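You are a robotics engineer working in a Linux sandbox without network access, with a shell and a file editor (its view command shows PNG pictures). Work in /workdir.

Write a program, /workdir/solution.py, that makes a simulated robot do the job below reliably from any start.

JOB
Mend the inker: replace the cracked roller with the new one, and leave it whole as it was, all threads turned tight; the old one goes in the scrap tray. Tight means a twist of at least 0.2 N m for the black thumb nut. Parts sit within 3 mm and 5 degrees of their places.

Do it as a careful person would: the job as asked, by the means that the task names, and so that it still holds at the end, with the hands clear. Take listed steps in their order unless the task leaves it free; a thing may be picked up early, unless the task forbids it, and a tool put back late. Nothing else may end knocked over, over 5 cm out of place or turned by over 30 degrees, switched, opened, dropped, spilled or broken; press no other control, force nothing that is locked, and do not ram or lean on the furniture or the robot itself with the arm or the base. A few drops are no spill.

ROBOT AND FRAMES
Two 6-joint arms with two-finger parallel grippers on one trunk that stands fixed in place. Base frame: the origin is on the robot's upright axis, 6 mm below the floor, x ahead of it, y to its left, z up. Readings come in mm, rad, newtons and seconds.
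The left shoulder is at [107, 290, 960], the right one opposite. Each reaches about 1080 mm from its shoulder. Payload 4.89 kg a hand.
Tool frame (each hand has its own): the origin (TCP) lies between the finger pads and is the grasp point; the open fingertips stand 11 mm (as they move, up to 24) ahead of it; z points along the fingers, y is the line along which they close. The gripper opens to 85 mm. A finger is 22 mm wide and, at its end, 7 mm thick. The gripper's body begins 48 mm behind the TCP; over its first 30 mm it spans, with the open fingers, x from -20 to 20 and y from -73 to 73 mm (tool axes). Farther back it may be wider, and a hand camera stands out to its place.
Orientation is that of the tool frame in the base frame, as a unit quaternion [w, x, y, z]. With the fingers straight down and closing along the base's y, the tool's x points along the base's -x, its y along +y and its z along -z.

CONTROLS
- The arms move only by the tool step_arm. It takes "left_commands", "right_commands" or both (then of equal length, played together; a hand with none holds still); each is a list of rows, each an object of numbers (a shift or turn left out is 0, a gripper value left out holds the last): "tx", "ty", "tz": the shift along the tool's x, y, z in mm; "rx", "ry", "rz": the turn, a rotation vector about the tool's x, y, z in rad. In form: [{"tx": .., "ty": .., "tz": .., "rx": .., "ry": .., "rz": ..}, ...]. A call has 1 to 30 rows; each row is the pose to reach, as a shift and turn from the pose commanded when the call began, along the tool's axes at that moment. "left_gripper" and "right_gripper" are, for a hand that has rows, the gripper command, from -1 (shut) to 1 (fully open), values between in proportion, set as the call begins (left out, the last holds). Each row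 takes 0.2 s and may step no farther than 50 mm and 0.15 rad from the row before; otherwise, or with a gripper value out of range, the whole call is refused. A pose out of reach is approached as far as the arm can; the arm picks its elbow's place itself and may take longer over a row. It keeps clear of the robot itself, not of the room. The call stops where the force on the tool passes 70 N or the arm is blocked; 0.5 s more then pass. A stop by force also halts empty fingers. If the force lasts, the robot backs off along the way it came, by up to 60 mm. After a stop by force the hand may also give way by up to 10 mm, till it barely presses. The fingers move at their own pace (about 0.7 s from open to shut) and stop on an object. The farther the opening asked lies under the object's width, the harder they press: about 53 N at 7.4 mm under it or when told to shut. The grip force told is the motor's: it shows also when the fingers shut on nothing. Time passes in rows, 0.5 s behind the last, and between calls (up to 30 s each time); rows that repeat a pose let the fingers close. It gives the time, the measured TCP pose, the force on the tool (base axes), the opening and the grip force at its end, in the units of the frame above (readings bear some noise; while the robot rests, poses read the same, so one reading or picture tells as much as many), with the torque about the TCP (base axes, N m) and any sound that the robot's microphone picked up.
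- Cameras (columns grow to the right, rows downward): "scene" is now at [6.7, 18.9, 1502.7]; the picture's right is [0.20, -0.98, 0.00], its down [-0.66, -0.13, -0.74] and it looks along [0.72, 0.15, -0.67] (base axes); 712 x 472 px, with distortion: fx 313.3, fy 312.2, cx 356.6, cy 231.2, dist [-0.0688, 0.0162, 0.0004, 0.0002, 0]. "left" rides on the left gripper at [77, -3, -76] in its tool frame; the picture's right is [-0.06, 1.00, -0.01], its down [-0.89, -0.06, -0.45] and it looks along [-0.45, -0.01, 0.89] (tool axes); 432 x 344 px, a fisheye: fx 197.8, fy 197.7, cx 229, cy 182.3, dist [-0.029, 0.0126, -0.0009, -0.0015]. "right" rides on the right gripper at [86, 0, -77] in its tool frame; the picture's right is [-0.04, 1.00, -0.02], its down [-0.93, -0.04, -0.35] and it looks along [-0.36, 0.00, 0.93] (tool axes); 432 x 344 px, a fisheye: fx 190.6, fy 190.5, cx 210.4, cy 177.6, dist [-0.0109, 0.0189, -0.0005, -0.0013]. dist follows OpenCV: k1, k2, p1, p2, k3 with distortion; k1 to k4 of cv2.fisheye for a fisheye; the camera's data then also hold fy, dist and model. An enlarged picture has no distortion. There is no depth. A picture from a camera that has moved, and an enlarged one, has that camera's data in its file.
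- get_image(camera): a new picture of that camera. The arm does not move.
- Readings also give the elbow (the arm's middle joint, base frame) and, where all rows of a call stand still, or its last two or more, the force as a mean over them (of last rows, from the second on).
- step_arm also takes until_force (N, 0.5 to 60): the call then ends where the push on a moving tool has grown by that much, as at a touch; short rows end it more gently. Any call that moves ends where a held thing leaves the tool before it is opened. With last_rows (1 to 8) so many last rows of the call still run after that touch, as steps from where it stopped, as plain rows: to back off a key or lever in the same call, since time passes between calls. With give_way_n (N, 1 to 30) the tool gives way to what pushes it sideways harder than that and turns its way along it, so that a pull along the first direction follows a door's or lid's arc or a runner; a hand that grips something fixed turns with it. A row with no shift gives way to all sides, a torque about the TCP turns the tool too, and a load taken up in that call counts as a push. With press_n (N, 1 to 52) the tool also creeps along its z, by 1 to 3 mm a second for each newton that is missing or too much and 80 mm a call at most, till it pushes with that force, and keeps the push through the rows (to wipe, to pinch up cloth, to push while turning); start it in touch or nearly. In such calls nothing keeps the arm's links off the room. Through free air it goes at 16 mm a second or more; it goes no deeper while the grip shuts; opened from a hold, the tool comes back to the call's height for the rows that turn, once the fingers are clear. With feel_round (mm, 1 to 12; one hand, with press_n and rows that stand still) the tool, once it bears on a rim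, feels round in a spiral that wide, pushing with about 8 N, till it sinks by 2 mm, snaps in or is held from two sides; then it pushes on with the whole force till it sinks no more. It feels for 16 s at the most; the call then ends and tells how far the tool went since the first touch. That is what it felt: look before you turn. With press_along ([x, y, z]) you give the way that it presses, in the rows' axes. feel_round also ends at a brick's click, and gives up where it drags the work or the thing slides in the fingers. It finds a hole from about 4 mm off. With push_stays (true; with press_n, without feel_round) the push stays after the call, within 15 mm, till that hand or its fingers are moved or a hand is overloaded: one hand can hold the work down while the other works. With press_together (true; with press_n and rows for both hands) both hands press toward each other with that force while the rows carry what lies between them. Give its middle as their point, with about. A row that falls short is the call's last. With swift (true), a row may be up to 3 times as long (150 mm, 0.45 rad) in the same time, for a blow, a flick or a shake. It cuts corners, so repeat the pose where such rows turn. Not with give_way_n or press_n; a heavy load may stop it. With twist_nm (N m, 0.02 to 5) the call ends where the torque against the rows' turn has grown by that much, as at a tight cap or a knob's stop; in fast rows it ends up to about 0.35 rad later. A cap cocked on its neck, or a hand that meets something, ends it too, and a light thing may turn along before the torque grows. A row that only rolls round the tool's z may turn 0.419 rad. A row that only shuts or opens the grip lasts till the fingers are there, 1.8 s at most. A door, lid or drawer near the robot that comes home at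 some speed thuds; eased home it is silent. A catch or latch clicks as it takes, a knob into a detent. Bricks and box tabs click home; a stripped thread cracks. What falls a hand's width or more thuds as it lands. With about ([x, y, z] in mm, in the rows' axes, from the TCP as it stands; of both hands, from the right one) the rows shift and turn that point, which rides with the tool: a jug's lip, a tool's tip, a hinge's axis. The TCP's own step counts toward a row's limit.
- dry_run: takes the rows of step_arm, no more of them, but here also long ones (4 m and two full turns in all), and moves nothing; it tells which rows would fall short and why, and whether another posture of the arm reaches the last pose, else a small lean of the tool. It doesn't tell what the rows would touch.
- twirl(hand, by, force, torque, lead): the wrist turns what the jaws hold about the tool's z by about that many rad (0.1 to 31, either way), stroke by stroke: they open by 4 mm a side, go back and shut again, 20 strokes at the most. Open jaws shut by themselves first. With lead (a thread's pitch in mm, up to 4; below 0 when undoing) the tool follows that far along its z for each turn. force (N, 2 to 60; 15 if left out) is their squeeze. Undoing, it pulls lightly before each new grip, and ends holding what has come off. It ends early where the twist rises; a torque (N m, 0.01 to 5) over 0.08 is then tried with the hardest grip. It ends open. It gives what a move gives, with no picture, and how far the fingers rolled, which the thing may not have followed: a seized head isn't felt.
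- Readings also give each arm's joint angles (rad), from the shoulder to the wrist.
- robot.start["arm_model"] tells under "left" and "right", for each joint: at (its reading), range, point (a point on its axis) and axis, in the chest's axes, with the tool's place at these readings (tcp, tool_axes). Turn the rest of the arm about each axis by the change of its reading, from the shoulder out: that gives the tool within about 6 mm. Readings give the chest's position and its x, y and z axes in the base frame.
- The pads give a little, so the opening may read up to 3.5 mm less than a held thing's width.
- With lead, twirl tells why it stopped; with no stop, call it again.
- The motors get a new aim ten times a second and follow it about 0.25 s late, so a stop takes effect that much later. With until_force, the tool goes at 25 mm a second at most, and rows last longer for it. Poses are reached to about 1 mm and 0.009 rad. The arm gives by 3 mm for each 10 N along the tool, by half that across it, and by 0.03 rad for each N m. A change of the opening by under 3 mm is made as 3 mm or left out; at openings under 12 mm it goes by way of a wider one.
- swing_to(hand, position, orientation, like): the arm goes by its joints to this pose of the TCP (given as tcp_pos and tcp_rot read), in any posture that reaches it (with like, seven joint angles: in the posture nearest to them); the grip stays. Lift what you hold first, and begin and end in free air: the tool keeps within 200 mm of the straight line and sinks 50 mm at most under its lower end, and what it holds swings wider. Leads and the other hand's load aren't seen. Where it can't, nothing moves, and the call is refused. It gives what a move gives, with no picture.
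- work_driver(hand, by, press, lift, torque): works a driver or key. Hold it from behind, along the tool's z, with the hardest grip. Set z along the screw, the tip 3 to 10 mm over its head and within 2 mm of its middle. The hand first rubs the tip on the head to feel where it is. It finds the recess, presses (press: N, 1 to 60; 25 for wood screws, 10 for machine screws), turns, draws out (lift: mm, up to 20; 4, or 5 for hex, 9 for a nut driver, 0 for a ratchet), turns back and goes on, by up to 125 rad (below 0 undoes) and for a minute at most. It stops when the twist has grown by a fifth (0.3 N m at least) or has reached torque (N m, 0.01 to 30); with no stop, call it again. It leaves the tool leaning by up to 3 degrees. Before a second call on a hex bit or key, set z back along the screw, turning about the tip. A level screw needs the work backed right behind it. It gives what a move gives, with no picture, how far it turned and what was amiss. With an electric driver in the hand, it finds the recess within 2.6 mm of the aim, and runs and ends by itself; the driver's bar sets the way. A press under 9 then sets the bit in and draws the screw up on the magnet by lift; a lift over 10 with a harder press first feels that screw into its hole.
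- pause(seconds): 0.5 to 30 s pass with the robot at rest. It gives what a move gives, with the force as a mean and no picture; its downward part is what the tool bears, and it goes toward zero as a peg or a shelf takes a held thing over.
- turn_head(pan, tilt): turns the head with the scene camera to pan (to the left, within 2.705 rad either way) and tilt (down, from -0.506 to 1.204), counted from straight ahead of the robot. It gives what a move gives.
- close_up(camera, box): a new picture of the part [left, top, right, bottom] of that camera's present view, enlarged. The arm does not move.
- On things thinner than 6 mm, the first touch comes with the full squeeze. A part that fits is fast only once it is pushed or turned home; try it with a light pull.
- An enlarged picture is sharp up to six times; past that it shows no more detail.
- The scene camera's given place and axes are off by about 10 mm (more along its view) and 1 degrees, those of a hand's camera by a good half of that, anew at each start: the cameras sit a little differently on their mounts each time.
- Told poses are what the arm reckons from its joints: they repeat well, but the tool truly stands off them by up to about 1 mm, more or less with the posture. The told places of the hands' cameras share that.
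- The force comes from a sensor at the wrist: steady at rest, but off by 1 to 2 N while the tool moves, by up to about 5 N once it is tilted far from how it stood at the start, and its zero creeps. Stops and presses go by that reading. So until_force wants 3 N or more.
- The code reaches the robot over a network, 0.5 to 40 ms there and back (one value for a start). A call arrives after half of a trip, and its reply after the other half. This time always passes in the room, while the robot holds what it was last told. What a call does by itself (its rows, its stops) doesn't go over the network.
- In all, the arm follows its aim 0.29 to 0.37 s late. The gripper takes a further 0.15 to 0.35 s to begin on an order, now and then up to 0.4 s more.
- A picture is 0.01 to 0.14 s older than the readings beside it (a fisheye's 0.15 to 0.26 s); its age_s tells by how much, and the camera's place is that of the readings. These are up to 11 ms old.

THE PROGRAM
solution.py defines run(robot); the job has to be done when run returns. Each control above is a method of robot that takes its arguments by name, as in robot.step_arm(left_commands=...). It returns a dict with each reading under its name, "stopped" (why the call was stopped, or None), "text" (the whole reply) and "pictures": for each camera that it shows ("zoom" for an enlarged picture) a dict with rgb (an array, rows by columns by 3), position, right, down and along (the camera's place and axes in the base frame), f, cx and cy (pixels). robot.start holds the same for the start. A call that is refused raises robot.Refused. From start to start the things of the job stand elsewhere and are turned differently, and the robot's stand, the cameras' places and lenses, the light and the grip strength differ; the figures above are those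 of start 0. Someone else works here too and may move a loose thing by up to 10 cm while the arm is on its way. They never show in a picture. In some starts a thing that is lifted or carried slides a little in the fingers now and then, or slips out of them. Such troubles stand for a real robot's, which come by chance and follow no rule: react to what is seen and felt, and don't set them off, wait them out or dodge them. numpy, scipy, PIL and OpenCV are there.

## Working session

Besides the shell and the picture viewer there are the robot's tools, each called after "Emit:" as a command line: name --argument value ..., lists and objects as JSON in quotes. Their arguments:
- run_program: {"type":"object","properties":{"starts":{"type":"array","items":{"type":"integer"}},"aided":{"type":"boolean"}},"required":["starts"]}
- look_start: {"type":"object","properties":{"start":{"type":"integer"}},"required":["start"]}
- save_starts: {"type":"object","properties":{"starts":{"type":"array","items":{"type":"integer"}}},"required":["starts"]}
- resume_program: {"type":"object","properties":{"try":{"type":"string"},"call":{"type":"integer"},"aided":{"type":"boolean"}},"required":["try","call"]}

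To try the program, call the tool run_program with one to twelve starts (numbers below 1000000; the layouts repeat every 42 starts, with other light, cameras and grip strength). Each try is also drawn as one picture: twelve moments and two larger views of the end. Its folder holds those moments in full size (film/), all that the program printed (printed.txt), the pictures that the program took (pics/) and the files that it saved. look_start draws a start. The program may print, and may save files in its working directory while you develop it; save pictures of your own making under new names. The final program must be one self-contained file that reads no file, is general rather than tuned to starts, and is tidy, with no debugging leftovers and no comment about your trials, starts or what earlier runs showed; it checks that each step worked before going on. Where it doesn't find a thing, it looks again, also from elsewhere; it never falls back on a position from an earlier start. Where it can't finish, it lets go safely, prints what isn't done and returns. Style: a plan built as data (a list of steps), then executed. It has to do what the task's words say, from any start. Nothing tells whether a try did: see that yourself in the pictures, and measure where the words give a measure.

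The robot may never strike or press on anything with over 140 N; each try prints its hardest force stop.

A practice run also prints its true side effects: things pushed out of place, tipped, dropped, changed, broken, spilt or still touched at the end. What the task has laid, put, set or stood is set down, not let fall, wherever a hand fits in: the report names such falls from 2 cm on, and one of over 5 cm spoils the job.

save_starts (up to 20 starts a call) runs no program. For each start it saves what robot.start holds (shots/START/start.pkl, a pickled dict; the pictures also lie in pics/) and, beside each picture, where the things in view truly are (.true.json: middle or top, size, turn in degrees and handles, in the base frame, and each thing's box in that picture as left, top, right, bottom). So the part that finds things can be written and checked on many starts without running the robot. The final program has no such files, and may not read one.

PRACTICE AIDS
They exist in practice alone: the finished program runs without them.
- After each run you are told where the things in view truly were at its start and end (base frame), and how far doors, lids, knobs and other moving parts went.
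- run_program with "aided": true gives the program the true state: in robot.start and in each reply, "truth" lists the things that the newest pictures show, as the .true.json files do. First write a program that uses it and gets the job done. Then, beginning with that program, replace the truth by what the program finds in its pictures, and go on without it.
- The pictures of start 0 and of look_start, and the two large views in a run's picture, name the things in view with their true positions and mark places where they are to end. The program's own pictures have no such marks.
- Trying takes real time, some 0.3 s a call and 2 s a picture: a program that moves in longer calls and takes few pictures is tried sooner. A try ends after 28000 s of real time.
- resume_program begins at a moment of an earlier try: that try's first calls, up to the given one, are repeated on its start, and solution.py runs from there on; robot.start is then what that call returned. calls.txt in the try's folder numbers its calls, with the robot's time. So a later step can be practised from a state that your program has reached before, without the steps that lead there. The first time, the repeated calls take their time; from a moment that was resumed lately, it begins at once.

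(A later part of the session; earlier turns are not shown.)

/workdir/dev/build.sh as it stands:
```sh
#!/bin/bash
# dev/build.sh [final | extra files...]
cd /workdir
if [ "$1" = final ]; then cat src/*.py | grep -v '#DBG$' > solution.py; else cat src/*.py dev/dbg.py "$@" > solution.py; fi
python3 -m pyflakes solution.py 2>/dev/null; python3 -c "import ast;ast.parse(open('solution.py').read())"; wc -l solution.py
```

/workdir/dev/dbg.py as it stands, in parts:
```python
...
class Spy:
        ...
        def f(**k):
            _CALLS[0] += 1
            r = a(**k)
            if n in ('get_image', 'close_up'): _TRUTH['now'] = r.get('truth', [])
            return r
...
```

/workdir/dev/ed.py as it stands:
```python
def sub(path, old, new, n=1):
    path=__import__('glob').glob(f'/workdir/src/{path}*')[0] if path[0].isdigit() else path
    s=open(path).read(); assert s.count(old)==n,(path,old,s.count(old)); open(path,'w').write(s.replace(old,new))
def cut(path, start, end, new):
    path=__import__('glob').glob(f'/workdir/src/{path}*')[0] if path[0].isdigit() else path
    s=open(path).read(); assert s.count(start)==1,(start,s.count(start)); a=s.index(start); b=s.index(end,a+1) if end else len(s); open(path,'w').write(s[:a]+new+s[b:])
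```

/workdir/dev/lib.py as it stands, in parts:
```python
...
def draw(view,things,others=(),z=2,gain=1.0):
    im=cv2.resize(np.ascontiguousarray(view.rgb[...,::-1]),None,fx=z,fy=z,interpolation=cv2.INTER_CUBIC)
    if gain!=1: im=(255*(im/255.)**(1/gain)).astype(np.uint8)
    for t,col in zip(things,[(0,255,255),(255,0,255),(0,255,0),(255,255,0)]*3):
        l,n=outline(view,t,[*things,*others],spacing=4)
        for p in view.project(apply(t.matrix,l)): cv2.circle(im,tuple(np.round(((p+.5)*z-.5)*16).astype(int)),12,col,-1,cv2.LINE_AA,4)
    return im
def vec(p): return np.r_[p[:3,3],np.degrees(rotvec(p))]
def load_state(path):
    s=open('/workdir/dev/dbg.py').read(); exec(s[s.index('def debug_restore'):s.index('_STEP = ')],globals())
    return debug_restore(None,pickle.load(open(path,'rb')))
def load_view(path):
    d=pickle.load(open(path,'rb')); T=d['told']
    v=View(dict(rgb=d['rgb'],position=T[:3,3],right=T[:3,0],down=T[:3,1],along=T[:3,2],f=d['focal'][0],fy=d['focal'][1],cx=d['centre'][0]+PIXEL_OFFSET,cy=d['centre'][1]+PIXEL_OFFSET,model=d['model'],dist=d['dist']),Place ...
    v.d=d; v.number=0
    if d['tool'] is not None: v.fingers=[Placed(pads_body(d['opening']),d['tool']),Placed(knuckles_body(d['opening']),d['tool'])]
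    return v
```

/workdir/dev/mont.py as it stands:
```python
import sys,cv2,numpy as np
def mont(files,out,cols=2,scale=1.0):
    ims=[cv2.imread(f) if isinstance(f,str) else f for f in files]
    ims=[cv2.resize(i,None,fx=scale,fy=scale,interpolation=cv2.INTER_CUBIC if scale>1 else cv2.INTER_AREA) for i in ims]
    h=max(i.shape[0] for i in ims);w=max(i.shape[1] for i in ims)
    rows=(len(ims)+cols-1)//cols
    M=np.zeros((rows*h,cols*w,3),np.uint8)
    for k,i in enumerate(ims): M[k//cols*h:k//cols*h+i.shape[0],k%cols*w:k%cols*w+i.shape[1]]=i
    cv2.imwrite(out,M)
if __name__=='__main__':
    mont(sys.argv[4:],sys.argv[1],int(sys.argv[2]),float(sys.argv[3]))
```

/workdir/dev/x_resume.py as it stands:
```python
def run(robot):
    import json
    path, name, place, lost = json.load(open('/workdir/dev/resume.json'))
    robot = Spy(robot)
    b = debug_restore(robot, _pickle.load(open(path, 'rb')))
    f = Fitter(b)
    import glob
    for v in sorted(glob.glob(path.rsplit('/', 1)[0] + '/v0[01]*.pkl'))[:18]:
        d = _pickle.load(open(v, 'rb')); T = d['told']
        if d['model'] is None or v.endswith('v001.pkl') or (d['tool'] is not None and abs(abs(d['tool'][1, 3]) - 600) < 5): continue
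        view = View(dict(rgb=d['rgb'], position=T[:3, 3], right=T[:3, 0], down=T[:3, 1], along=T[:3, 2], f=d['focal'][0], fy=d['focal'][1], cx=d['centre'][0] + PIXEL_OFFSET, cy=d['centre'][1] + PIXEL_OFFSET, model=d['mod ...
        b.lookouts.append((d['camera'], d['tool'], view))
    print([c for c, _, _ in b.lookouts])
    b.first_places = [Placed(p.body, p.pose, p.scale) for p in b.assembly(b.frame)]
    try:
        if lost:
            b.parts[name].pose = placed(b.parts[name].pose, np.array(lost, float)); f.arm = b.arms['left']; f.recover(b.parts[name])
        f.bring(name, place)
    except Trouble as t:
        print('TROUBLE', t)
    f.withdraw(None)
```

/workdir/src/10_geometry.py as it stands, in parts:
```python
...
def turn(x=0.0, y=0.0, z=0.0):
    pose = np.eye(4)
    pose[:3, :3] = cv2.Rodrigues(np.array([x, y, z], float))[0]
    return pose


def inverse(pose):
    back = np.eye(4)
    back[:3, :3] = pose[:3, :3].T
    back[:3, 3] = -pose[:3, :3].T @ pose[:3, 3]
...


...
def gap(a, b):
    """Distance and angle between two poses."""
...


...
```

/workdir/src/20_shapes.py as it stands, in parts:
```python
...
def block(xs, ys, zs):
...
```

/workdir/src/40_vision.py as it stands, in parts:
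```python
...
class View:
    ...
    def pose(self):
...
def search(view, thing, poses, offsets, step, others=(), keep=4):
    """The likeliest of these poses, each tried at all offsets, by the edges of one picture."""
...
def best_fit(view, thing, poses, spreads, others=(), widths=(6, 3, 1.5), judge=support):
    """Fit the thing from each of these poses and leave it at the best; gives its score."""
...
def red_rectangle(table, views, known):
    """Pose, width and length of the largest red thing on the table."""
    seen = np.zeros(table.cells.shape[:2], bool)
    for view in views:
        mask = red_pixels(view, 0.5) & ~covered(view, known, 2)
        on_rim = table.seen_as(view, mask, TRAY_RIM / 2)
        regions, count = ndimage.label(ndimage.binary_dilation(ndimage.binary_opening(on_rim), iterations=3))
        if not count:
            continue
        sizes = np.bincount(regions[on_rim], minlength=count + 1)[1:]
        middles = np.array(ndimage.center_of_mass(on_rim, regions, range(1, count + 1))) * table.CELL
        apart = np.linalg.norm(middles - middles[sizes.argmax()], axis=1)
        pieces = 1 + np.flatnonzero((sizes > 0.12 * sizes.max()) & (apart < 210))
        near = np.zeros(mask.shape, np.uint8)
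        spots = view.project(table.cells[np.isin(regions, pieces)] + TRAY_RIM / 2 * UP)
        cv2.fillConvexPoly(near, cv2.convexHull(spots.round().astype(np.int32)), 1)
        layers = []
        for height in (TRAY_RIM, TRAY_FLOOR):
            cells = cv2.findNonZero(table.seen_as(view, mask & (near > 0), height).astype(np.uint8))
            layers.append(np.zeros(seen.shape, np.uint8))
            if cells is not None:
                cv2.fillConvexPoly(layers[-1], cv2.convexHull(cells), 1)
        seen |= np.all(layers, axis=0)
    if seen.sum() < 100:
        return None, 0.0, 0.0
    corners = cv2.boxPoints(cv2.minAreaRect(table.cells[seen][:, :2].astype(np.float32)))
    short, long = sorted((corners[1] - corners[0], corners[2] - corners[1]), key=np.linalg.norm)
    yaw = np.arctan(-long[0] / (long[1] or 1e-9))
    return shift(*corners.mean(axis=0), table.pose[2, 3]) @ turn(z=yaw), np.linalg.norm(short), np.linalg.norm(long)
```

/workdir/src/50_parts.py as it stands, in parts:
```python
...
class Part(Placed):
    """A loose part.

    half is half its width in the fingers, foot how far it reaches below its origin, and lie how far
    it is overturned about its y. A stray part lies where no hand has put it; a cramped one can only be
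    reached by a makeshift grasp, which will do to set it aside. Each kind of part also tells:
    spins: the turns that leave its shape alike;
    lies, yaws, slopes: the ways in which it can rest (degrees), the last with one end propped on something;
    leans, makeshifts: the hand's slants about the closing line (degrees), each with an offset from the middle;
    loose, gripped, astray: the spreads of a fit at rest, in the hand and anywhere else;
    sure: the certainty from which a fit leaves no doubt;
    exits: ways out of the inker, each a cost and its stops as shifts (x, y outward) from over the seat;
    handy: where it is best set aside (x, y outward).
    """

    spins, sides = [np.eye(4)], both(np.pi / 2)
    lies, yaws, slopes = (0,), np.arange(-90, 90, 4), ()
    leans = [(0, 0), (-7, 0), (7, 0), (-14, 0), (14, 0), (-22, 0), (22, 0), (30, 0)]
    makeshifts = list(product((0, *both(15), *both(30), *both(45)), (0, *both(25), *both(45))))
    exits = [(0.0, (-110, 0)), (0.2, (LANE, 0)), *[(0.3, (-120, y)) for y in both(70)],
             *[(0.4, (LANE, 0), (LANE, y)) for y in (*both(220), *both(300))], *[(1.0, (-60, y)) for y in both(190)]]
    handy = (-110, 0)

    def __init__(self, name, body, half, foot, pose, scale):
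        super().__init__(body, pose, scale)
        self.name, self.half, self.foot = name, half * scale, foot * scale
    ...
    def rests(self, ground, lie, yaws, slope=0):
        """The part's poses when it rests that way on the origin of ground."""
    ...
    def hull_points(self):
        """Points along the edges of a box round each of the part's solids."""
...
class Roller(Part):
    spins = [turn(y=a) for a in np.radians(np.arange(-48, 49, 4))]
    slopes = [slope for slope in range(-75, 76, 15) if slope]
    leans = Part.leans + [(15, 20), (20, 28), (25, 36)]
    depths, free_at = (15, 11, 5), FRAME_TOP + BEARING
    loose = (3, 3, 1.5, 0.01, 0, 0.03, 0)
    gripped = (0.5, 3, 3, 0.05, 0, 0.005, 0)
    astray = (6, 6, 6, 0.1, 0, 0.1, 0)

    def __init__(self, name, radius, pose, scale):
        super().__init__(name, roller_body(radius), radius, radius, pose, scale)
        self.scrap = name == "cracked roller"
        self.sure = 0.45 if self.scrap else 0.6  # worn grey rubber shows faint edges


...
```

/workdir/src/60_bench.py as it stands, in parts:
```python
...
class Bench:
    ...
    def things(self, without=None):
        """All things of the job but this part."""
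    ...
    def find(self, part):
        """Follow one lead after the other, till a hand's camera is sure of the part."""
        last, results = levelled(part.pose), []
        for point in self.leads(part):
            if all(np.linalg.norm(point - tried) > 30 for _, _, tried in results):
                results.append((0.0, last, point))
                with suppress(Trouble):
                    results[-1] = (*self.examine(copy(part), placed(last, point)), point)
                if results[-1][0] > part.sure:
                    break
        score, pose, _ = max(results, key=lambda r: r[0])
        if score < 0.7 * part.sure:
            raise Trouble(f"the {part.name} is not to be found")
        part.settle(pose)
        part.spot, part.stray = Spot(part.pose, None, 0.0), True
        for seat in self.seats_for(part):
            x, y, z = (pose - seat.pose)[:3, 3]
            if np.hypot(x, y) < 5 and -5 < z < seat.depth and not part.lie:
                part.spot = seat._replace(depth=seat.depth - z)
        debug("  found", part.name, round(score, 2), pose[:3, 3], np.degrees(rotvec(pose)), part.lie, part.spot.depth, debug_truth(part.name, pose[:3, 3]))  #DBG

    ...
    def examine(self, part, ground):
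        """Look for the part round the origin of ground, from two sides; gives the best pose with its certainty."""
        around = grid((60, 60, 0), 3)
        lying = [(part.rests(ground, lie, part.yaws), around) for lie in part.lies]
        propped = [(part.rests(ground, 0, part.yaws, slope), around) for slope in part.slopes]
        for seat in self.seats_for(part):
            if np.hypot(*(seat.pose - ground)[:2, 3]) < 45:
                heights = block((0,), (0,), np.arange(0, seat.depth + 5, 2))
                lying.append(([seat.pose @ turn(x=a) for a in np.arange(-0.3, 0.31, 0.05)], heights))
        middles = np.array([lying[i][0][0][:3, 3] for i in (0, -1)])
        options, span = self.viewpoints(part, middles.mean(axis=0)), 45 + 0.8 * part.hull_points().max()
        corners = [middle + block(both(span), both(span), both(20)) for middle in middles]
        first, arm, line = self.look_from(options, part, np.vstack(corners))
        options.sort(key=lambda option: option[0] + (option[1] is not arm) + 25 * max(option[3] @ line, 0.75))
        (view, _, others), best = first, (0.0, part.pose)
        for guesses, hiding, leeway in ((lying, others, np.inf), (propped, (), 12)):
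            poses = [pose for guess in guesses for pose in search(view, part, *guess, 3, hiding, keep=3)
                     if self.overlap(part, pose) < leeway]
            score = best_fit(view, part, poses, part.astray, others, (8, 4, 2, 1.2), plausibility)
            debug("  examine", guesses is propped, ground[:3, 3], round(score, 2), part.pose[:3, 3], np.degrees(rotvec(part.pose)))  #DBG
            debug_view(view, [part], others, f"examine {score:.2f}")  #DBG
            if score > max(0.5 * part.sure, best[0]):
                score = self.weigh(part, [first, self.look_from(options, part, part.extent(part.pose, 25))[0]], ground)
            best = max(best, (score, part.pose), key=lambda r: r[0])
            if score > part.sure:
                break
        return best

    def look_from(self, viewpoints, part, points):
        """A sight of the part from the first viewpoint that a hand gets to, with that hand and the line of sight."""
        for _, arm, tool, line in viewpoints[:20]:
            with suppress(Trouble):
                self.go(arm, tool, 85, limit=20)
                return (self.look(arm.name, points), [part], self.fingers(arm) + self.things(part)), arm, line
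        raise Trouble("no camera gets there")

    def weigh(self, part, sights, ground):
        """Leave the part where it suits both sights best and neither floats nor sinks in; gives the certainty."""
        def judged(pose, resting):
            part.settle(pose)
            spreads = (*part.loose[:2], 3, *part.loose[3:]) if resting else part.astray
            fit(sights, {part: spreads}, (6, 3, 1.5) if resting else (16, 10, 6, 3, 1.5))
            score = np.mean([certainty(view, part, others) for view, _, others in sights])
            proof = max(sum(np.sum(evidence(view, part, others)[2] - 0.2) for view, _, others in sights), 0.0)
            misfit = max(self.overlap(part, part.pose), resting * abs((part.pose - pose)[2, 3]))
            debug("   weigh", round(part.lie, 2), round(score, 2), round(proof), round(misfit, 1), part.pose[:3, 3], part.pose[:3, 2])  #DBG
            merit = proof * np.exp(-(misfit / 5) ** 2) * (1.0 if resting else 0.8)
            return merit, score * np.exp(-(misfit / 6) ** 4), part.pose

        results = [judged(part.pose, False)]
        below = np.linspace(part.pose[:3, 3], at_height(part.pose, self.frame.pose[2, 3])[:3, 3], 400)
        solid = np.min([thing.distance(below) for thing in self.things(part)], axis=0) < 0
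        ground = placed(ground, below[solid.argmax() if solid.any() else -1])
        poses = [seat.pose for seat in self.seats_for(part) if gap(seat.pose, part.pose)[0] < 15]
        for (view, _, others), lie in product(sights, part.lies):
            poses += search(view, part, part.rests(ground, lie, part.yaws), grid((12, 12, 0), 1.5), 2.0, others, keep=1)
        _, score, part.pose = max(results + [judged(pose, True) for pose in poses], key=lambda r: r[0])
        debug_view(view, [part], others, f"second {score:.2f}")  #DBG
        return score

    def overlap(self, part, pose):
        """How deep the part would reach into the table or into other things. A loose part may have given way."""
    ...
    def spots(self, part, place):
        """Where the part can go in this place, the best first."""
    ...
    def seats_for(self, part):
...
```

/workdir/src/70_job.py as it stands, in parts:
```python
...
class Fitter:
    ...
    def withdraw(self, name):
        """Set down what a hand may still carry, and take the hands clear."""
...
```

```bash
cd /workdir && cat > dev/t_wedge.py <<'EOF'
exec(open('/workdir/dev/lib.py').read())
import time
b=load_state('runs/042_start235/m27.pkl')
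part=b.parts['cracked roller']
seat,=b.spots(part,'inker')
print(seat.pose[:3,3],seat.depth,b.frame.pose[:3,3],b.frame.scale)
ims=[]
for n in (1,2,22,23):
    v=load_view(f'runs/042_start235/v{n:03d}.pkl')
    others=v.fingers+b.things(part)
    t=time.time()
    poses=search(v,part,[seat.pose@turn(x=a) for a in np.arange(-0.9,0.91,0.06)],block((0,),np.arange(-15,16,3),np.arange(0,seat.depth+5,3))@seat.pose[:3,:3].T,3,others,keep=4)
    for p in poses:
        s=best_fit(v,part,[p],part.astray,others,(8,4,2,1.2),plausibility)
        print(n,round(s,2),vec(inverse(seat.pose)@p),vec(inverse(seat.pose)@part.pose),round(b.overlap(part,part.pose),1))
    best_fit(v,part,poses,part.astray,others,(8,4,2,1.2),plausibility)
    print(time.time()-t)
    cv2.imwrite(f'/tmp/w{n}.png',draw(v,[part],others,2,1.5)); ims.append(f'/tmp/w{n}.png')
EOF
python3 dev/t_wedge.py; python3 dev/mont.py /tmp/m.png 2 0.7 /tmp/w1.png /tmp/w2.png /tmp/w22.png /tmp/w23.png
```

```text
[810.71 -16.8  817.41] 102.09571001434205 [810.71 -16.8  739.67] 1.0323125380621034
1 0.28 [  0.     3.   102.    -6.88  -0.    -0.  ] [ -0.     3.4  101.77 -11.01  -0.03  -0.4 ] 0.9
1 0.29 [ 0.    0.   99.   -3.44 -0.   -0.  ] [ -0.08   1.07 100.37  -6.93  -0.07  -0.71] -0.3
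1 0.33 [  0.    -6.   105.    -3.44  -0.    -0.  ] [ -0.47  -4.98 106.94  -1.24   0.    -0.04] 0.5
1 0.36 [ 0.  0. 99. -0. -0.  0.] [ -0.29   2.9  105.8   -1.74  -0.02  -0.22] -1.4
1.0993497371673584
2 0.7 [ 0.   -3.   30.   30.94  0.    0.  ] [ 0.23 -1.38 29.97 31.56 -0.17  0.59] 0.6
2 0.7 [ 0.    0.   27.   34.38  0.   -0.  ] [ 0.17 -1.28 30.09 31.68 -0.26  0.6 ] 0.5
2 0.42 [ 0.  3.  3. -0. -0.  0.] [ 0.64  4.76  5.4   2.59 -0.02  1.34] 2.8
2 0.45 [0.   3.   9.   3.44 0.   0.  ] [-0.76  5.93  8.84  4.51 -0.1   2.12] 4.0
1.1964151859283447
22 0.56 [ 0.    6.    0.   10.31 -0.    0.  ] [ 0.41  5.9  -0.58 11.75 -0.07  0.83] 11.9
22 0.52 [ 0.    9.   12.   10.31 -0.    0.  ] [-0.5   8.61 12.93 10.57 -0.06  0.67] 6.2
22 0.54 [ 0.    6.    0.   13.75 -0.   -0.  ] [ 0.42  5.8  -0.49 12.54 -0.09  0.88] 12.3
22 0.49 [ 0.    6.    0.    6.88  0.   -0.  ] [ 0.37  6.31  0.02 10.24 -0.05  0.69] 10.8
1.1904892921447754
23 0.69 [ 0.   -3.   30.   30.94  0.    0.  ] [-0.18 -1.44 30.78 32.55 -0.17  0.57] 0.5
23 0.7 [ 0.    0.   30.   34.38  0.   -0.  ] [-0.3  -1.36 30.94 32.58 -0.18  0.59] 0.4
23 0.35 [ 0.  3.  0. -0. -0.  0.] [-1.82  1.97 -3.49 -0.67 -0.01  2.53] 4.5
23 0.34 [0.   3.   0.   3.44 0.   0.  ] [-2.25  2.81 -2.93 -0.71 -0.12  2.46] 4.8
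1.3016226291656494
```

View /tmp/m.png

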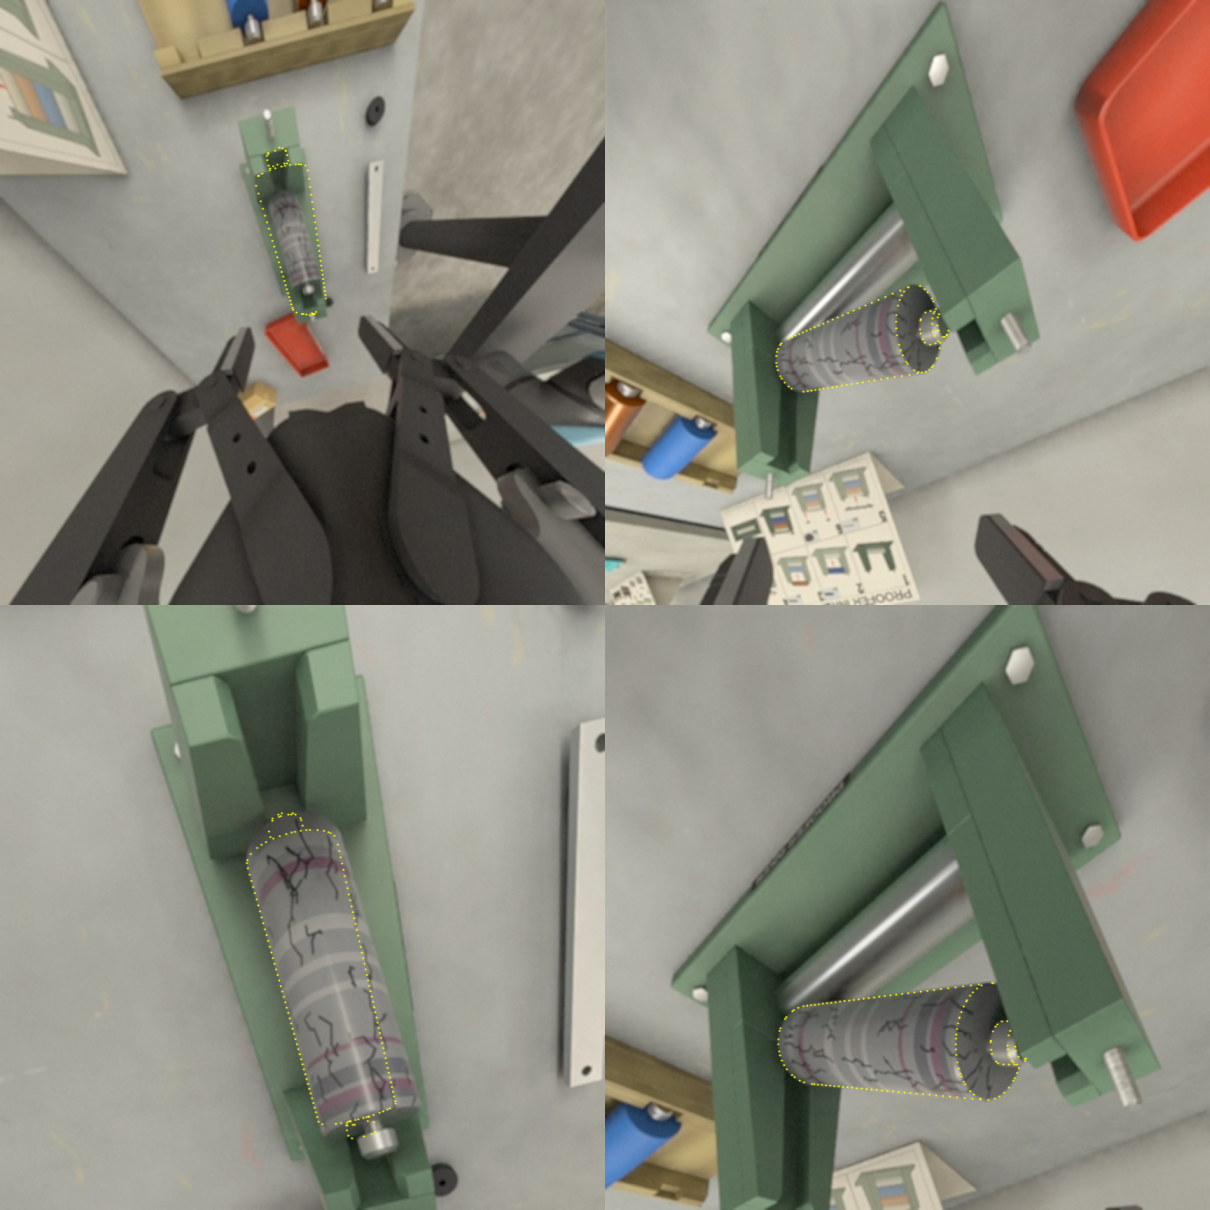

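```bash
cd /workdir && cat > /tmp/e.py <<'EOF'
exec(open('/workdir/dev/ed.py').read())
sub('60','''        lying = [(part.rests(ground, lie, part.yaws), around) for lie in part.lies]
''','''        lying = [(part.rests(ground, lie, part.yaws), around) for lie in part.lies] + self.caught(part, ground)
''')
sub('60','''        for seat in self.seats_for(part):
            if np.hypot(*(seat.pose - ground)[:2, 3]) < 45:
                heights = block((0,), (0,), np.arange(0, seat.depth + 5, 2))
                lying.append(([seat.pose @ turn(x=a) for a in np.arange(-0.3, 0.31, 0.05)], heights))
        middles = np.array(''','''        middles = np.array(''')
sub('60','''    def look_from(self, viewpoints, part, points):''','''    def caught(self, part, near):
        """Guesses for a part that is caught, level or aslant, over a seat near this pose: poses and their offsets."""
        slants = np.arange(-part.wedges, part.wedges + 0.01, 0.05)
        return [([seat.pose @ turn(x=a) for a in slants], block((0,), (0,), np.arange(0, seat.depth + 5, 2)))
                for seat in self.seats_for(part) if np.hypot(*(seat.pose - near)[:2, 3]) < 45]

    def look_from(self, viewpoints, part, points):''')
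sub('60','''        poses = [seat.pose for seat in self.seats_for(part) if gap(seat.pose, part.pose)[0] < 15]
''','''        poses = [seat.pose for seat in self.seats_for(part) if gap(seat.pose, part.pose)[0] < 15]
        for (view, _, others), guess in product(sights, self.caught(part, ground)):
            results += [judged(pose, False) for pose in search(view, part, *guess, 3, others, keep=1)]
''')
sub('60','''                part.spot = seat._replace(depth=seat.depth - z)
''','''                droop = abs(pose[2, 1]) * part.hull_points().max()
                part.spot = seat._replace(depth=seat.depth - z + droop)
''')
sub('50','''    leans, makeshifts: the hand's''','''    wedges: the steepest slant at which it can be caught over its seat (rad);
    leans, makeshifts: the hand's''')
sub('50','''    lies, yaws, slopes = (0,), np.arange(-90, 90, 4), ()
''','''    lies, yaws, slopes, wedges = (0,), np.arange(-90, 90, 4), (), 0.3
''')
sub('50','''    slopes = [slope for slope in range(-75, 76, 15) if slope]
''','''    slopes, wedges = [slope for slope in range(-75, 76, 15) if slope], 0.8
''')
sub('/workdir/dev/x_resume.py','''    f.withdraw(None)''','''    f.withdraw(name)''')
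EOF
python3 /tmp/e.py && dev/build.sh dev/x_resume.py && sync
```

```text
2265 solution.py
```

Emit:
resume_program --try "034_start235" --call 215 --aided true

```text
start 235: the program ran to its end; ended at 582 s after 42 calls; force stops 0; side effects: none; picture: runs/043_start235/film.png
truly, at the start (base frame, mm): cream rider roller middle [810.0, -17.0, 892.0], turned -76.0 degrees; copper roller middle [810.0, -17.0, 859.0], turned -76.0 degrees; new roller middle [868.0, -311.0, 778.0], turned -76.0 degrees; aluminium bridge middle [810.0, -17.0, 912.0], turned -76.0 degrees; black thumb nut middle [788.0, 74.0, 930.0], turned -76.0 degrees; black thumb nut middle [832.0, -107.0, 930.0], turned -76.0 degrees; cracked roller middle [810.0, -17.0, 818.0], turned -76.0 degrees; scrap tray inside top [787.0, 297.0, 745.0], turned -63.0 degrees
truly, at the end (base frame, mm): cream rider roller middle [719.0, -348.0, 778.0], turned -76.0 degrees; copper roller middle [796.0, -329.0, 778.0], turned -77.0 degrees; new roller middle [868.0, -311.0, 778.0], turned -76.0 degrees; aluminium bridge middle [634.0, -42.0, 752.0], turned -77.0 degrees; black thumb nut middle [710.0, 144.0, 749.0], turned 153.0 degrees; black thumb nut middle [671.0, -203.0, 749.0], turned -176.0 degrees; cracked roller middle [785.0, 297.0, 768.0], turned -63.0 degrees; scrap tray inside top [787.0, 297.0, 745.0], turned -63.0 degrees
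['scene', 'left', 'left', 'right', 'right']
```

```bash
cd /workdir && grep -n -E "examine|weigh|found|MISHAP|confirm|choice|in hand|lowered" runs/043_start235/log.txt | cut -c1-190 | head -30
```

```text
8:  examine False [810.71 -16.8  911.24] 0.35 [809.55 -11.74 931.71] [ 1.69  0.2  13.83]
12:   weigh 0.0 0.18 19 0.0 [809.81 -14.38 926.44] [ 0.01 -0.04  1.  ]
13:   weigh 0.0 0.18 31 0.0 [808.96 -16.67 913.52] [-0.    0.02  1.  ]
14:   weigh 0.0 0.6 67 0.0 [809.61 -17.71 849.  ] [ 0.12 -0.51  0.85]
15:   weigh 0.0 0.41 28 5.9 [801.17 -13.55 817.57] [-0.  0.  1.]
16:   weigh 0.0 0.46 31 5.4 [813.54 -11.19 818.19] [ 0. -0.  1.]
17:  found cracked roller 0.6 [809.61 -17.71 849.  ] [31.82  3.46 13.83] 0.0 112.97041206448894 truth [808.0, -17.0, 850.0] yaw 16.0 tilt 44
30:  choice 2.27 ('left', array([-0.  ,  0.97,  7.92, -0.1 , -0.1 , -1.57]), array([  0., -40.,   0.]))
31:  choice 6.08 ('right', array([-0.  , 27.37,  8.85, -0.21, -0.21, -1.56]), array([0., 0., 0.]))
35:  confirm cracked roller 0.67 [-0.01  1.34  0.6   0.23  0.    0.88] [809.4  -16.93 850.22] truth [808.0, -17.0, 850.0] yaw 16.0 tilt 44
45:  in hand cracked roller 0.66 [ 0.34  0.56  2.59  0.08 -0.   -0.08] [787.56 298.64 827.26] truth [787.0, 298.0, 826.0] yaw 28.0 tilt 10
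50:  lowered True [-0.97  1.13  3.48]
54:  confirm cracked roller 0.52 [-1.79  1.68  0.33 -0.23  0.   -0.03] [786.1  298.11 766.71] truth [785.0, 297.0, 768.0] yaw 27.0 tilt 6
```

```bash
cd /workdir && dev/build.sh final && awk 'length>120{print FILENAME": "FNR": "length}' solution.py; grep -n -i -E "debug|DBG|truth|open\(|pickle" solution.py | head; cp solution.py solution_044.py.txt; rm -rf src_bak44; cp -r src src_bak44; sync
```

```text
2118 solution.py
```

Emit:
run_program --starts '[240,241,242,243,244,245,246,247,248,249,250,251]'

```text
start 240: the program ran to its end; ended at 1232 s after 583 calls; force stops 0; side effects: none; picture: runs/044_start240/film.png
truly, at the start (base frame, mm): cream rider roller middle [802.0, -47.0, 898.0], turned -86.0 degrees; copper roller middle [802.0, -47.0, 865.0], turned -86.0 degrees; new roller middle [812.0, -347.0, 784.0], turned -86.0 degrees; aluminium bridge middle [802.0, -47.0, 918.0], turned -86.0 degrees; black thumb nut middle [796.0, 45.0, 936.0], turned -86.0 degrees; black thumb nut middle [808.0, -139.0, 936.0], turned -86.0 degrees; cracked roller middle [802.0, -47.0, 824.0], turned -86.0 degrees; scrap tray inside top [803.0, 262.0, 752.0], turned -80.0 degrees; leather ink dabber middle [701.0, -200.0, 797.0], turned -143.0 degrees
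truly, at the end (base frame, mm): cream rider roller middle [803.0, -46.0, 897.0], turned -86.0 degrees; copper roller middle [802.0, -47.0, 865.0], turned -86.0 degrees; new roller middle [802.0, -47.0, 824.0], turned -86.0 degrees; aluminium bridge middle [802.0, -46.0, 918.0], turned -86.0 degrees; black thumb nut middle [796.0, 45.0, 936.0], turned -25.0 degrees; black thumb nut middle [808.0, -139.0, 936.0], turned -124.0 degrees; cracked roller middle [814.0, 268.0, 774.0], turned -80.0 degrees; scrap tray inside top [803.0, 262.0, 752.0], turned -80.0 degrees
The inker is mended.

start 241: the program ran to its end; ended at 1068 s after 488 calls; force stops 0; side effects: none; picture: runs/044_start241/film.png
truly, at the start (base frame, mm): cream rider roller middle [856.0, 158.0, 897.0], turned -84.0 degrees; copper roller middle [855.0, 158.0, 864.0], turned -84.0 degrees; new roller middle [872.0, -142.0, 784.0], turned -84.0 degrees; aluminium bridge middle [856.0, 158.0, 917.0], turned -84.0 degrees; black thumb nut middle [847.0, 249.0, 935.0], turned -84.0 degrees; black thumb nut middle [865.0, 67.0, 935.0], turned -84.0 degrees; cracked roller middle [855.0, 158.0, 824.0], turned -84.0 degrees; scrap tray inside top [860.0, 485.0, 752.0], turned -67.0 degrees
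truly, at the end (base frame, mm): cream rider roller middle [857.0, 157.0, 897.0], turned -84.0 degrees; copper roller middle [857.0, 159.0, 864.0], turned -84.0 degrees; new roller middle [856.0, 159.0, 824.0], turned -85.0 degrees; aluminium bridge middle [857.0, 158.0, 917.0], turned -84.0 degrees; black thumb nut middle [847.0, 249.0, 935.0], turned -177.0 degrees; black thumb nut middle [865.0, 67.0, 935.0], turned 37.0 degrees; cracked roller middle [862.0, 483.0, 774.0], turned -67.0 degrees; scrap tray inside top [860.0, 485.0, 752.0], turned -67.0 degrees
The inker is mended.

start 242: the program ran to its end; ended at 1375 s after 635 calls; force stops 0; side effects: none; picture: runs/044_start242/film.png
truly, at the start (base frame, mm): cream rider roller middle [800.0, 29.0, 882.0], turned -89.0 degrees; copper roller middle [800.0, 29.0, 849.0], turned -89.0 degrees; new roller middle [791.0, -271.0, 769.0], turned -89.0 degrees; aluminium bridge middle [800.0, 29.0, 902.0], turned -89.0 degrees; black thumb nut middle [799.0, 121.0, 920.0], turned -89.0 degrees; black thumb nut middle [801.0, -62.0, 920.0], turned -89.0 degrees; cracked roller middle [800.0, 29.0, 809.0], turned -89.0 degrees; scrap tray inside top [850.0, 329.0, 737.0], turned -97.0 degrees
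truly, at the end (base frame, mm): cream rider roller middle [800.0, 28.0, 882.0], turned -90.0 degrees; copper roller middle [801.0, 29.0, 849.0], turned -89.0 degrees; new roller middle [799.0, 30.0, 809.0], turned -89.0 degrees; aluminium bridge middle [800.0, 29.0, 902.0], turned -89.0 degrees; black thumb nut middle [799.0, 121.0, 920.0], turned 54.0 degrees; black thumb nut middle [801.0, -62.0, 920.0], turned -37.0 degrees; cracked roller middle [853.0, 331.0, 759.0], turned -98.0 degrees; scrap tray inside top [850.0, 329.0, 737.0], turned -97.0 degrees
Mishap: the left arm stopped in row 9 (left hand): the held thing left the tool; the commanded pose is now the measured one.
Mishap: the left arm stopped in row 6 (left hand): the held thing left the tool; the commanded pose is now the measured one.
Mishap: the left nut is not where it was.
Mishap: the right arm stopped in row 5 (right hand): the held thing left the tool; the commanded pose is now the measured one.
Mishap: the copper roller left the hand.
The inker is mended.

start 243: the program ran to its end; ended at 1032 s after 488 calls; force stops 0; side effects: none; picture: runs/044_start243/film.png
truly, at the start (base frame, mm): cream rider roller middle [799.0, 86.0, 877.0], turned -85.0 degrees; copper roller middle [799.0, 86.0, 846.0], turned -85.0 degrees; new roller middle [819.0, -214.0, 767.0], turned -85.0 degrees; aluminium bridge middle [799.0, 86.0, 897.0], turned -85.0 degrees; black thumb nut middle [791.0, 175.0, 914.0], turned -85.0 degrees; black thumb nut middle [808.0, -4.0, 914.0], turned -85.0 degrees; cracked roller middle [799.0, 86.0, 806.0], turned -85.0 degrees; scrap tray inside top [819.0, 368.0, 736.0], turned -87.0 degrees; spray bottle middle [607.0, 318.0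, 866.0], turned 75.0 degrees
truly, at the end (base frame, mm): cream rider roller middle [799.0, 85.0, 877.0], turned -85.0 degrees; copper roller middle [800.0, 85.0, 845.0], turned -85.0 degrees; new roller middle [799.0, 86.0, 806.0], turned -85.0 degrees; aluminium bridge middle [799.0, 86.0, 897.0], turned -85.0 degrees; black thumb nut middle [791.0, 175.0, 914.0], turned -65.0 degrees; black thumb nut middle [808.0, -4.0, 914.0], turned 144.0 degrees; cracked roller middle [818.0, 368.0, 757.0], turned -85.0 degrees; scrap tray inside top [819.0, 368.0, 736.0], turned -87.0 degrees
The inker is mended.

start 244: the program ran to its end; ended at 1085 s after 481 calls; force stops 0; side effects: none; picture: runs/044_start244/film.png
truly, at the start (base frame, mm): cream rider roller middle [805.0, -101.0, 888.0], turned -92.0 degrees; copper roller middle [805.0, -101.0, 853.0], turned -92.0 degrees; new roller middle [789.0, -400.0, 769.0], turned -92.0 degrees; aluminium bridge middle [805.0, -101.0, 909.0], turned -92.0 degrees; black thumb nut middle [808.0, -4.0, 928.0], turned -92.0 degrees; black thumb nut middle [802.0, -197.0, 928.0], turned -92.0 degrees; cracked roller middle [805.0, -101.0, 810.0], turned -92.0 degrees; scrap tray inside top [866.0, 205.0, 735.0], turned -97.0 degrees
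truly, at the end (base frame, mm): cream rider roller middle [804.0, -101.0, 887.0], turned -92.0 degrees; copper roller middle [805.0, -101.0, 853.0], turned -92.0 degrees; new roller middle [805.0, -100.0, 810.0], turned -92.0 degrees; aluminium bridge middle [805.0, -101.0, 909.0], turned -92.0 degrees; black thumb nut middle [808.0, -4.0, 928.0], turned 20.0 degrees; black thumb nut middle [802.0, -197.0, 928.0], turned -20.0 degrees; cracked roller middle [870.0, 205.0, 758.0], turned -98.0 degrees; scrap tray inside top [866.0, 205.0, 735.0], turned -97.0 degrees; fountain additive bottle middle [739.0, -668.0, 881.0], turned -123.0 degrees
Mishap: the bridge is not where it was.
The inker is mended.

start 245: the program ran to its end; ended at 1140 s after 527 calls; force stops 0; side effects: none; picture: runs/044_start245/film.png
truly, at the start (base frame, mm): cream rider roller middle [848.0, -60.0, 896.0], turned -90.0 degrees; copper roller middle [848.0, -60.0, 861.0], turned -90.0 degrees; new roller middle [843.0, -360.0, 777.0], turned -90.0 degrees; aluminium bridge middle [848.0, -60.0, 916.0], turned -90.0 degrees; black thumb nut middle [848.0, 37.0, 935.0], turned -90.0 degrees; black thumb nut middle [849.0, -157.0, 935.0], turned -90.0 degrees; cracked roller middle [848.0, -60.0, 818.0], turned -90.0 degrees; scrap tray inside top [878.0, 214.0, 742.0], turned -93.0 degrees; vacuum flask middle [656.0, 143.0, 871.0], turned -66.0 degrees
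truly, at the end (base frame, mm): cream rider roller middle [849.0, -59.0, 895.0], turned -90.0 degrees; copper roller middle [848.0, -61.0, 861.0], turned -90.0 degrees; new roller middle [849.0, -61.0, 818.0], turned -90.0 degrees; aluminium bridge middle [849.0, -60.0, 916.0], turned -90.0 degrees; black thumb nut middle [848.0, 37.0, 935.0], turned -27.0 degrees; black thumb nut middle [849.0, -157.0, 935.0], turned 167.0 degrees; cracked roller middle [874.0, 213.0, 766.0], turned -94.0 degrees; scrap tray inside top [878.0, 214.0, 742.0], turned -93.0 degrees
Mishap: the fingers missed the right nut.
The inker is mended.

start 246: the program ran to its end; ended at 1621 s after 778 calls; force stops 0; side effects: none; picture: runs/044_start246/film.png
truly, at the start (base frame, mm): cream rider roller middle [829.0, -83.0, 881.0], turned -103.0 degrees; copper roller middle [829.0, -83.0, 849.0], turned -103.0 degrees; new roller middle [754.0, -373.0, 773.0], turned -103.0 degrees; aluminium bridge middle [829.0, -83.0, 899.0], turned -103.0 degrees; black thumb nut middle [848.0, 3.0, 916.0], turned -103.0 degrees; black thumb nut middle [810.0, -168.0, 916.0], turned -103.0 degrees; cracked roller middle [829.0, -83.0, 811.0], turned -103.0 degrees; scrap tray inside top [927.0, 189.0, 742.0], turned -97.0 degrees; spray bottle middle [562.0, -533.0, 873.0], turned -105.0 degrees; tall can with yellow ink middle [692.0, 32.0, 814.0], turned -77.0 degrees
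truly, at the end (base frame, mm): cream rider roller middle [829.0, -83.0, 880.0], turned -103.0 degrees; copper roller middle [829.0, -82.0, 849.0], turned -102.0 degrees; new roller middle [829.0, -82.0, 810.0], turned -103.0 degrees; aluminium bridge middle [829.0, -82.0, 899.0], turned -102.0 degrees; black thumb nut middle [848.0, 3.0, 916.0], turned -138.0 degrees; black thumb nut middle [810.0, -168.0, 916.0], turned 12.0 degrees; cracked roller middle [928.0, 187.0, 764.0], turned -97.0 degrees; scrap tray inside top [927.0, 189.0, 742.0], turned -97.0 degrees; spray bottle middle [562.0, -533.0, 873.0], turned -105.0 degrees
The inker is mended.

start 247: the program ran to its end; ended at 1090 s after 548 calls; force stops 0; side effects: none; picture: runs/044_start247/film.png
truly, at the start (base frame, mm): cream rider roller middle [838.0, -236.0, 893.0], turned -102.0 degrees; copper roller middle [838.0, -236.0, 861.0], turned -102.0 degrees; new roller middle [764.0, -527.0, 784.0], turned -102.0 degrees; aluminium bridge middle [838.0, -236.0, 912.0], turned -102.0 degrees; black thumb nut middle [856.0, -150.0, 929.0], turned -102.0 degrees; black thumb nut middle [821.0, -322.0, 929.0], turned -102.0 degrees; cracked roller middle [838.0, -236.0, 822.0], turned -102.0 degrees; scrap tray inside top [947.0, 33.0, 753.0], turned -104.0 degrees; tall can with yellow ink middle [705.0, -78.0, 825.0], turned 150.0 degrees
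truly, at the end (base frame, mm): cream rider roller middle [839.0, -236.0, 892.0], turned -102.0 degrees; copper roller middle [839.0, -236.0, 861.0], turned -102.0 degrees; new roller middle [838.0, -236.0, 822.0], turned -102.0 degrees; aluminium bridge middle [839.0, -235.0, 912.0], turned -102.0 degrees; black thumb nut middle [856.0, -150.0, 929.0], turned -88.0 degrees; black thumb nut middle [821.0, -322.0, 929.0], turned -103.0 degrees; cracked roller middle [944.0, 34.0, 775.0], turned -102.0 degrees; scrap tray inside top [947.0, 33.0, 753.0], turned -104.0 degrees
The inker is mended.

start 248: the program ran to its end; ended at 1602 s after 752 calls; force stops 0; side effects: none; picture: runs/044_start248/film.png
truly, at the start (base frame, mm): cream rider roller middle [855.0, 117.0, 887.0], turned -78.0 degrees; copper roller middle [855.0, 117.0, 855.0], turned -78.0 degrees; new roller middle [908.0, -179.0, 776.0], turned -78.0 degrees; aluminium bridge middle [855.0, 117.0, 906.0], turned -78.0 degrees; black thumb nut middle [837.0, 205.0, 924.0], turned -78.0 degrees; black thumb nut middle [874.0, 29.0, 924.0], turned -78.0 degrees; cracked roller middle [855.0, 117.0, 815.0], turned -78.0 degrees; scrap tray inside top [814.0, 430.0, 744.0], turned -78.0 degrees; tall can with yellow ink middle [672.0, 122.0, 816.0], turned -98.0 degrees
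truly, at the end (base frame, mm): cream rider roller middle [855.0, 116.0, 886.0], turned -78.0 degrees; copper roller middle [856.0, 117.0, 855.0], turned -78.0 degrees; new roller middle [855.0, 116.0, 815.0], turned -78.0 degrees; aluminium bridge middle [856.0, 117.0, 906.0], turned -78.0 degrees; black thumb nut middle [837.0, 205.0, 924.0], turned 23.0 degrees; black thumb nut middle [874.0, 29.0, 924.0], turned -85.0 degrees; cracked roller middle [812.0, 430.0, 766.0], turned -78.0 degrees; scrap tray inside top [814.0, 430.0, 744.0], turned -78.0 degrees
Mishap: the right arm stopped in row 6 (right hand): the held thing left the tool; the commanded pose is now the measured one.
The inker is mended.

start 249: the program ran to its end; ended at 1010 s after 474 calls; force stops 0; side effects: none; picture: runs/044_start249/film.png
truly, at the start (base frame, mm): cream rider roller middle [798.0, 7.0, 885.0], turned -81.0 degrees; copper roller middle [798.0, 7.0, 854.0], turned -81.0 degrees; new roller middle [830.0, -292.0, 778.0], turned -81.0 degrees; aluminium bridge middle [798.0, 7.0, 904.0], turned -81.0 degrees; black thumb nut middle [784.0, 93.0, 921.0], turned -81.0 degrees; black thumb nut middle [812.0, -80.0, 921.0], turned -81.0 degrees; cracked roller middle [798.0, 7.0, 815.0], turned -81.0 degrees; scrap tray inside top [787.0, 290.0, 747.0], turned -82.0 degrees
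truly, at the end (base frame, mm): cream rider roller middle [799.0, 7.0, 885.0], turned -81.0 degrees; copper roller middle [799.0, 7.0, 854.0], turned -81.0 degrees; new roller middle [797.0, 7.0, 815.0], turned -81.0 degrees; aluminium bridge middle [797.0, 6.0, 904.0], turned -81.0 degrees; black thumb nut middle [784.0, 93.0, 921.0], turned -117.0 degrees; black thumb nut middle [812.0, -80.0, 921.0], turned -119.0 degrees; cracked roller middle [790.0, 290.0, 768.0], turned -82.0 degrees; scrap tray inside top [787.0, 290.0, 747.0], turned -82.0 degrees
The inker is mended.

start 250: the program ran to its end; ended at 984 s after 463 calls; force stops 0; side effects: none; picture: runs/044_start250/film.png
truly, at the start (base frame, mm): cream rider roller middle [809.0, -91.0, 873.0], turned -93.0 degrees; copper roller middle [809.0, -91.0, 844.0], turned -93.0 degrees; new roller middle [780.0, -390.0, 771.0], turned -93.0 degrees; aluminium bridge middle [809.0, -91.0, 891.0], turned -93.0 degrees; black thumb nut middle [813.0, -8.0, 908.0], turned -93.0 degrees; black thumb nut middle [804.0, -175.0, 908.0], turned -93.0 degrees; cracked roller middle [809.0, -91.0, 807.0], turned -93.0 degrees; scrap tray inside top [836.0, 200.0, 741.0], turned -99.0 degrees; spray bottle middle [728.0, 452.0, 872.0], turned -11.0 degrees
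truly, at the end (base frame, mm): cream rider roller middle [810.0, -91.0, 873.0], turned -93.0 degrees; copper roller middle [808.0, -91.0, 843.0], turned -93.0 degrees; new roller middle [809.0, -91.0, 806.0], turned -93.0 degrees; aluminium bridge middle [809.0, -91.0, 891.0], turned -93.0 degrees; black thumb nut middle [813.0, -8.0, 908.0], turned 65.0 degrees; black thumb nut middle [804.0, -175.0, 908.0], turned 77.0 degrees; cracked roller middle [836.0, 197.0, 762.0], turned -99.0 degrees; scrap tray inside top [836.0, 200.0, 741.0], turned -99.0 degrees
Mishap: the right arm stopped in row 11 (right hand): the held thing left the tool; the commanded pose is now the measured one.
The inker is mended.

start 251: the program ran to its end; ended at 934 s after 443 calls; force stops 0; side effects: none; picture: runs/044_start251/film.png
truly, at the start (base frame, mm): cream rider roller middle [819.0, 0.0, 887.0], turned -94.0 degrees; copper roller middle [819.0, 0.0, 857.0], turned -94.0 degrees; new roller middle [789.0, -298.0, 782.0], turned -94.0 degrees; aluminium bridge middle [819.0, 0.0, 905.0], turned -94.0 degrees; black thumb nut middle [824.0, 85.0, 922.0], turned -94.0 degrees; black thumb nut middle [813.0, -85.0, 922.0], turned -94.0 degrees; cracked roller middle [819.0, 0.0, 819.0], turned -94.0 degrees; scrap tray inside top [860.0, 318.0, 752.0], turned -99.0 degrees; vacuum flask middle [643.0, 327.0, 881.0], turned -6.0 degrees
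truly, at the end (base frame, mm): cream rider roller middle [819.0, 1.0, 887.0], turned -94.0 degrees; copper roller middle [819.0, 0.0, 857.0], turned -94.0 degrees; new roller middle [818.0, 1.0, 819.0], turned -94.0 degrees; aluminium bridge middle [818.0, 0.0, 905.0], turned -93.0 degrees; black thumb nut middle [824.0, 85.0, 922.0], turned 145.0 degrees; black thumb nut middle [813.0, -85.0, 922.0], turned 44.0 degrees; cracked roller middle [862.0, 316.0, 773.0], turned -99.0 degrees; scrap tray inside top [860.0, 318.0, 752.0], turned -99.0 degrees; vacuum flask middle [643.0, 327.0, 881.0], turned -6.0 degrees
The inker is mended.
```

```bash
cd /workdir && cmp solution.py solution_044.py.txt && echo "same as tried" && python3 -m pyflakes solution.py 2>&1 | head -3; sed -n 1,16p solution.py; echo ...; grep -n -i -E "debug|DBG|truth|open\(|pickle|imwrite|\.save|trial|earlier|start [0-9]" solution.py | head; echo "-- comments"; grep -n "# " solution.py | grep -v -- "# ---" | sed 's/^\([0-9]*\):.*# /\1: /' | cut -c1-130; ls runs/044_start242 runs/044_start242/film | head -30
```

```text
same as tried
python3.13: No module named pyflakes
"""Mend the inker: replace its cracked roller with the new one.

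The robot first surveys the bench by fitting edge models of the inker and the rack to its pictures, and maps
what else stands there. Then it works through PLAN (at the end of this file), one part and one place a step.
Each part is looked at before it is gripped, in the hand and after it is let go; it is seated by touch, and
the thumb nuts are turned till the wrist feels a firm twist. A part that was moved or has slipped is looked
for and taken again.
"""
from collections import namedtuple
from contextlib import suppress
from copy import copy
from functools import lru_cache
from itertools import product

import cv2
import numpy as np
...
-- comments
177: The inker's parts at their nominal size; one scale for all of them is measured at each start.
178: Their x points away from the robot, their y along the rollers and their z up.
745: Right behind the job's things no camera sees the table.
839: A place for a part: its pose there, the thing that holds it, how far it has to rise to come free,
840: and what speaks against that place.
842: where parts are carried along the inker's front
941: worn grey rubber shows faint edges
948: there it also stops a dropped roller
986: the angle for which it is known to run on its stud
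996: black on black, the hub shows faint edges
1027: only where the first search begins; the cameras measure the table
1028: below this height over the table, a hand may meet a small thing that the cameras missed
1029: heights for crossing the table
1048: Pictures
1085: The first survey
1283: Looking at the parts
1331: Finding a part that was moved or dropped
1472: Places for the parts
1534: it leaves the inker's front to the bridge, and it may roll
1543: Where the fingers reach below the part, they come to rest before it does.
1546: Room to move
1575: a part that slips out runs on at the hand's speed
1671: How a part goes from where it is to a spot: the tool's pose is the part's pose @ spin @ grasp.
1673: how wide a hand opens to take the bridge from the other
1789: N m: what is aimed at, and what will do where the pads slip
1801: what fell into the tray is laid down properly, if a hand gets at it
1993: The thumb nuts
2090: Each step takes a part to a place: aside (rack or table), the scrap tray or its seat in the inker.
runs/044_start242:
calls.txt
film
film.png
pics
printed.txt
solution.py

runs/044_start242/film:
00_0s.png
01_35s.png
02_99s.png
03_149s.png
04_210s.png
05_350s.png
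06_471s.png
07_702s.png
08_827s.png
09_967s.png
10_1194s.png
11_1375s.png
```

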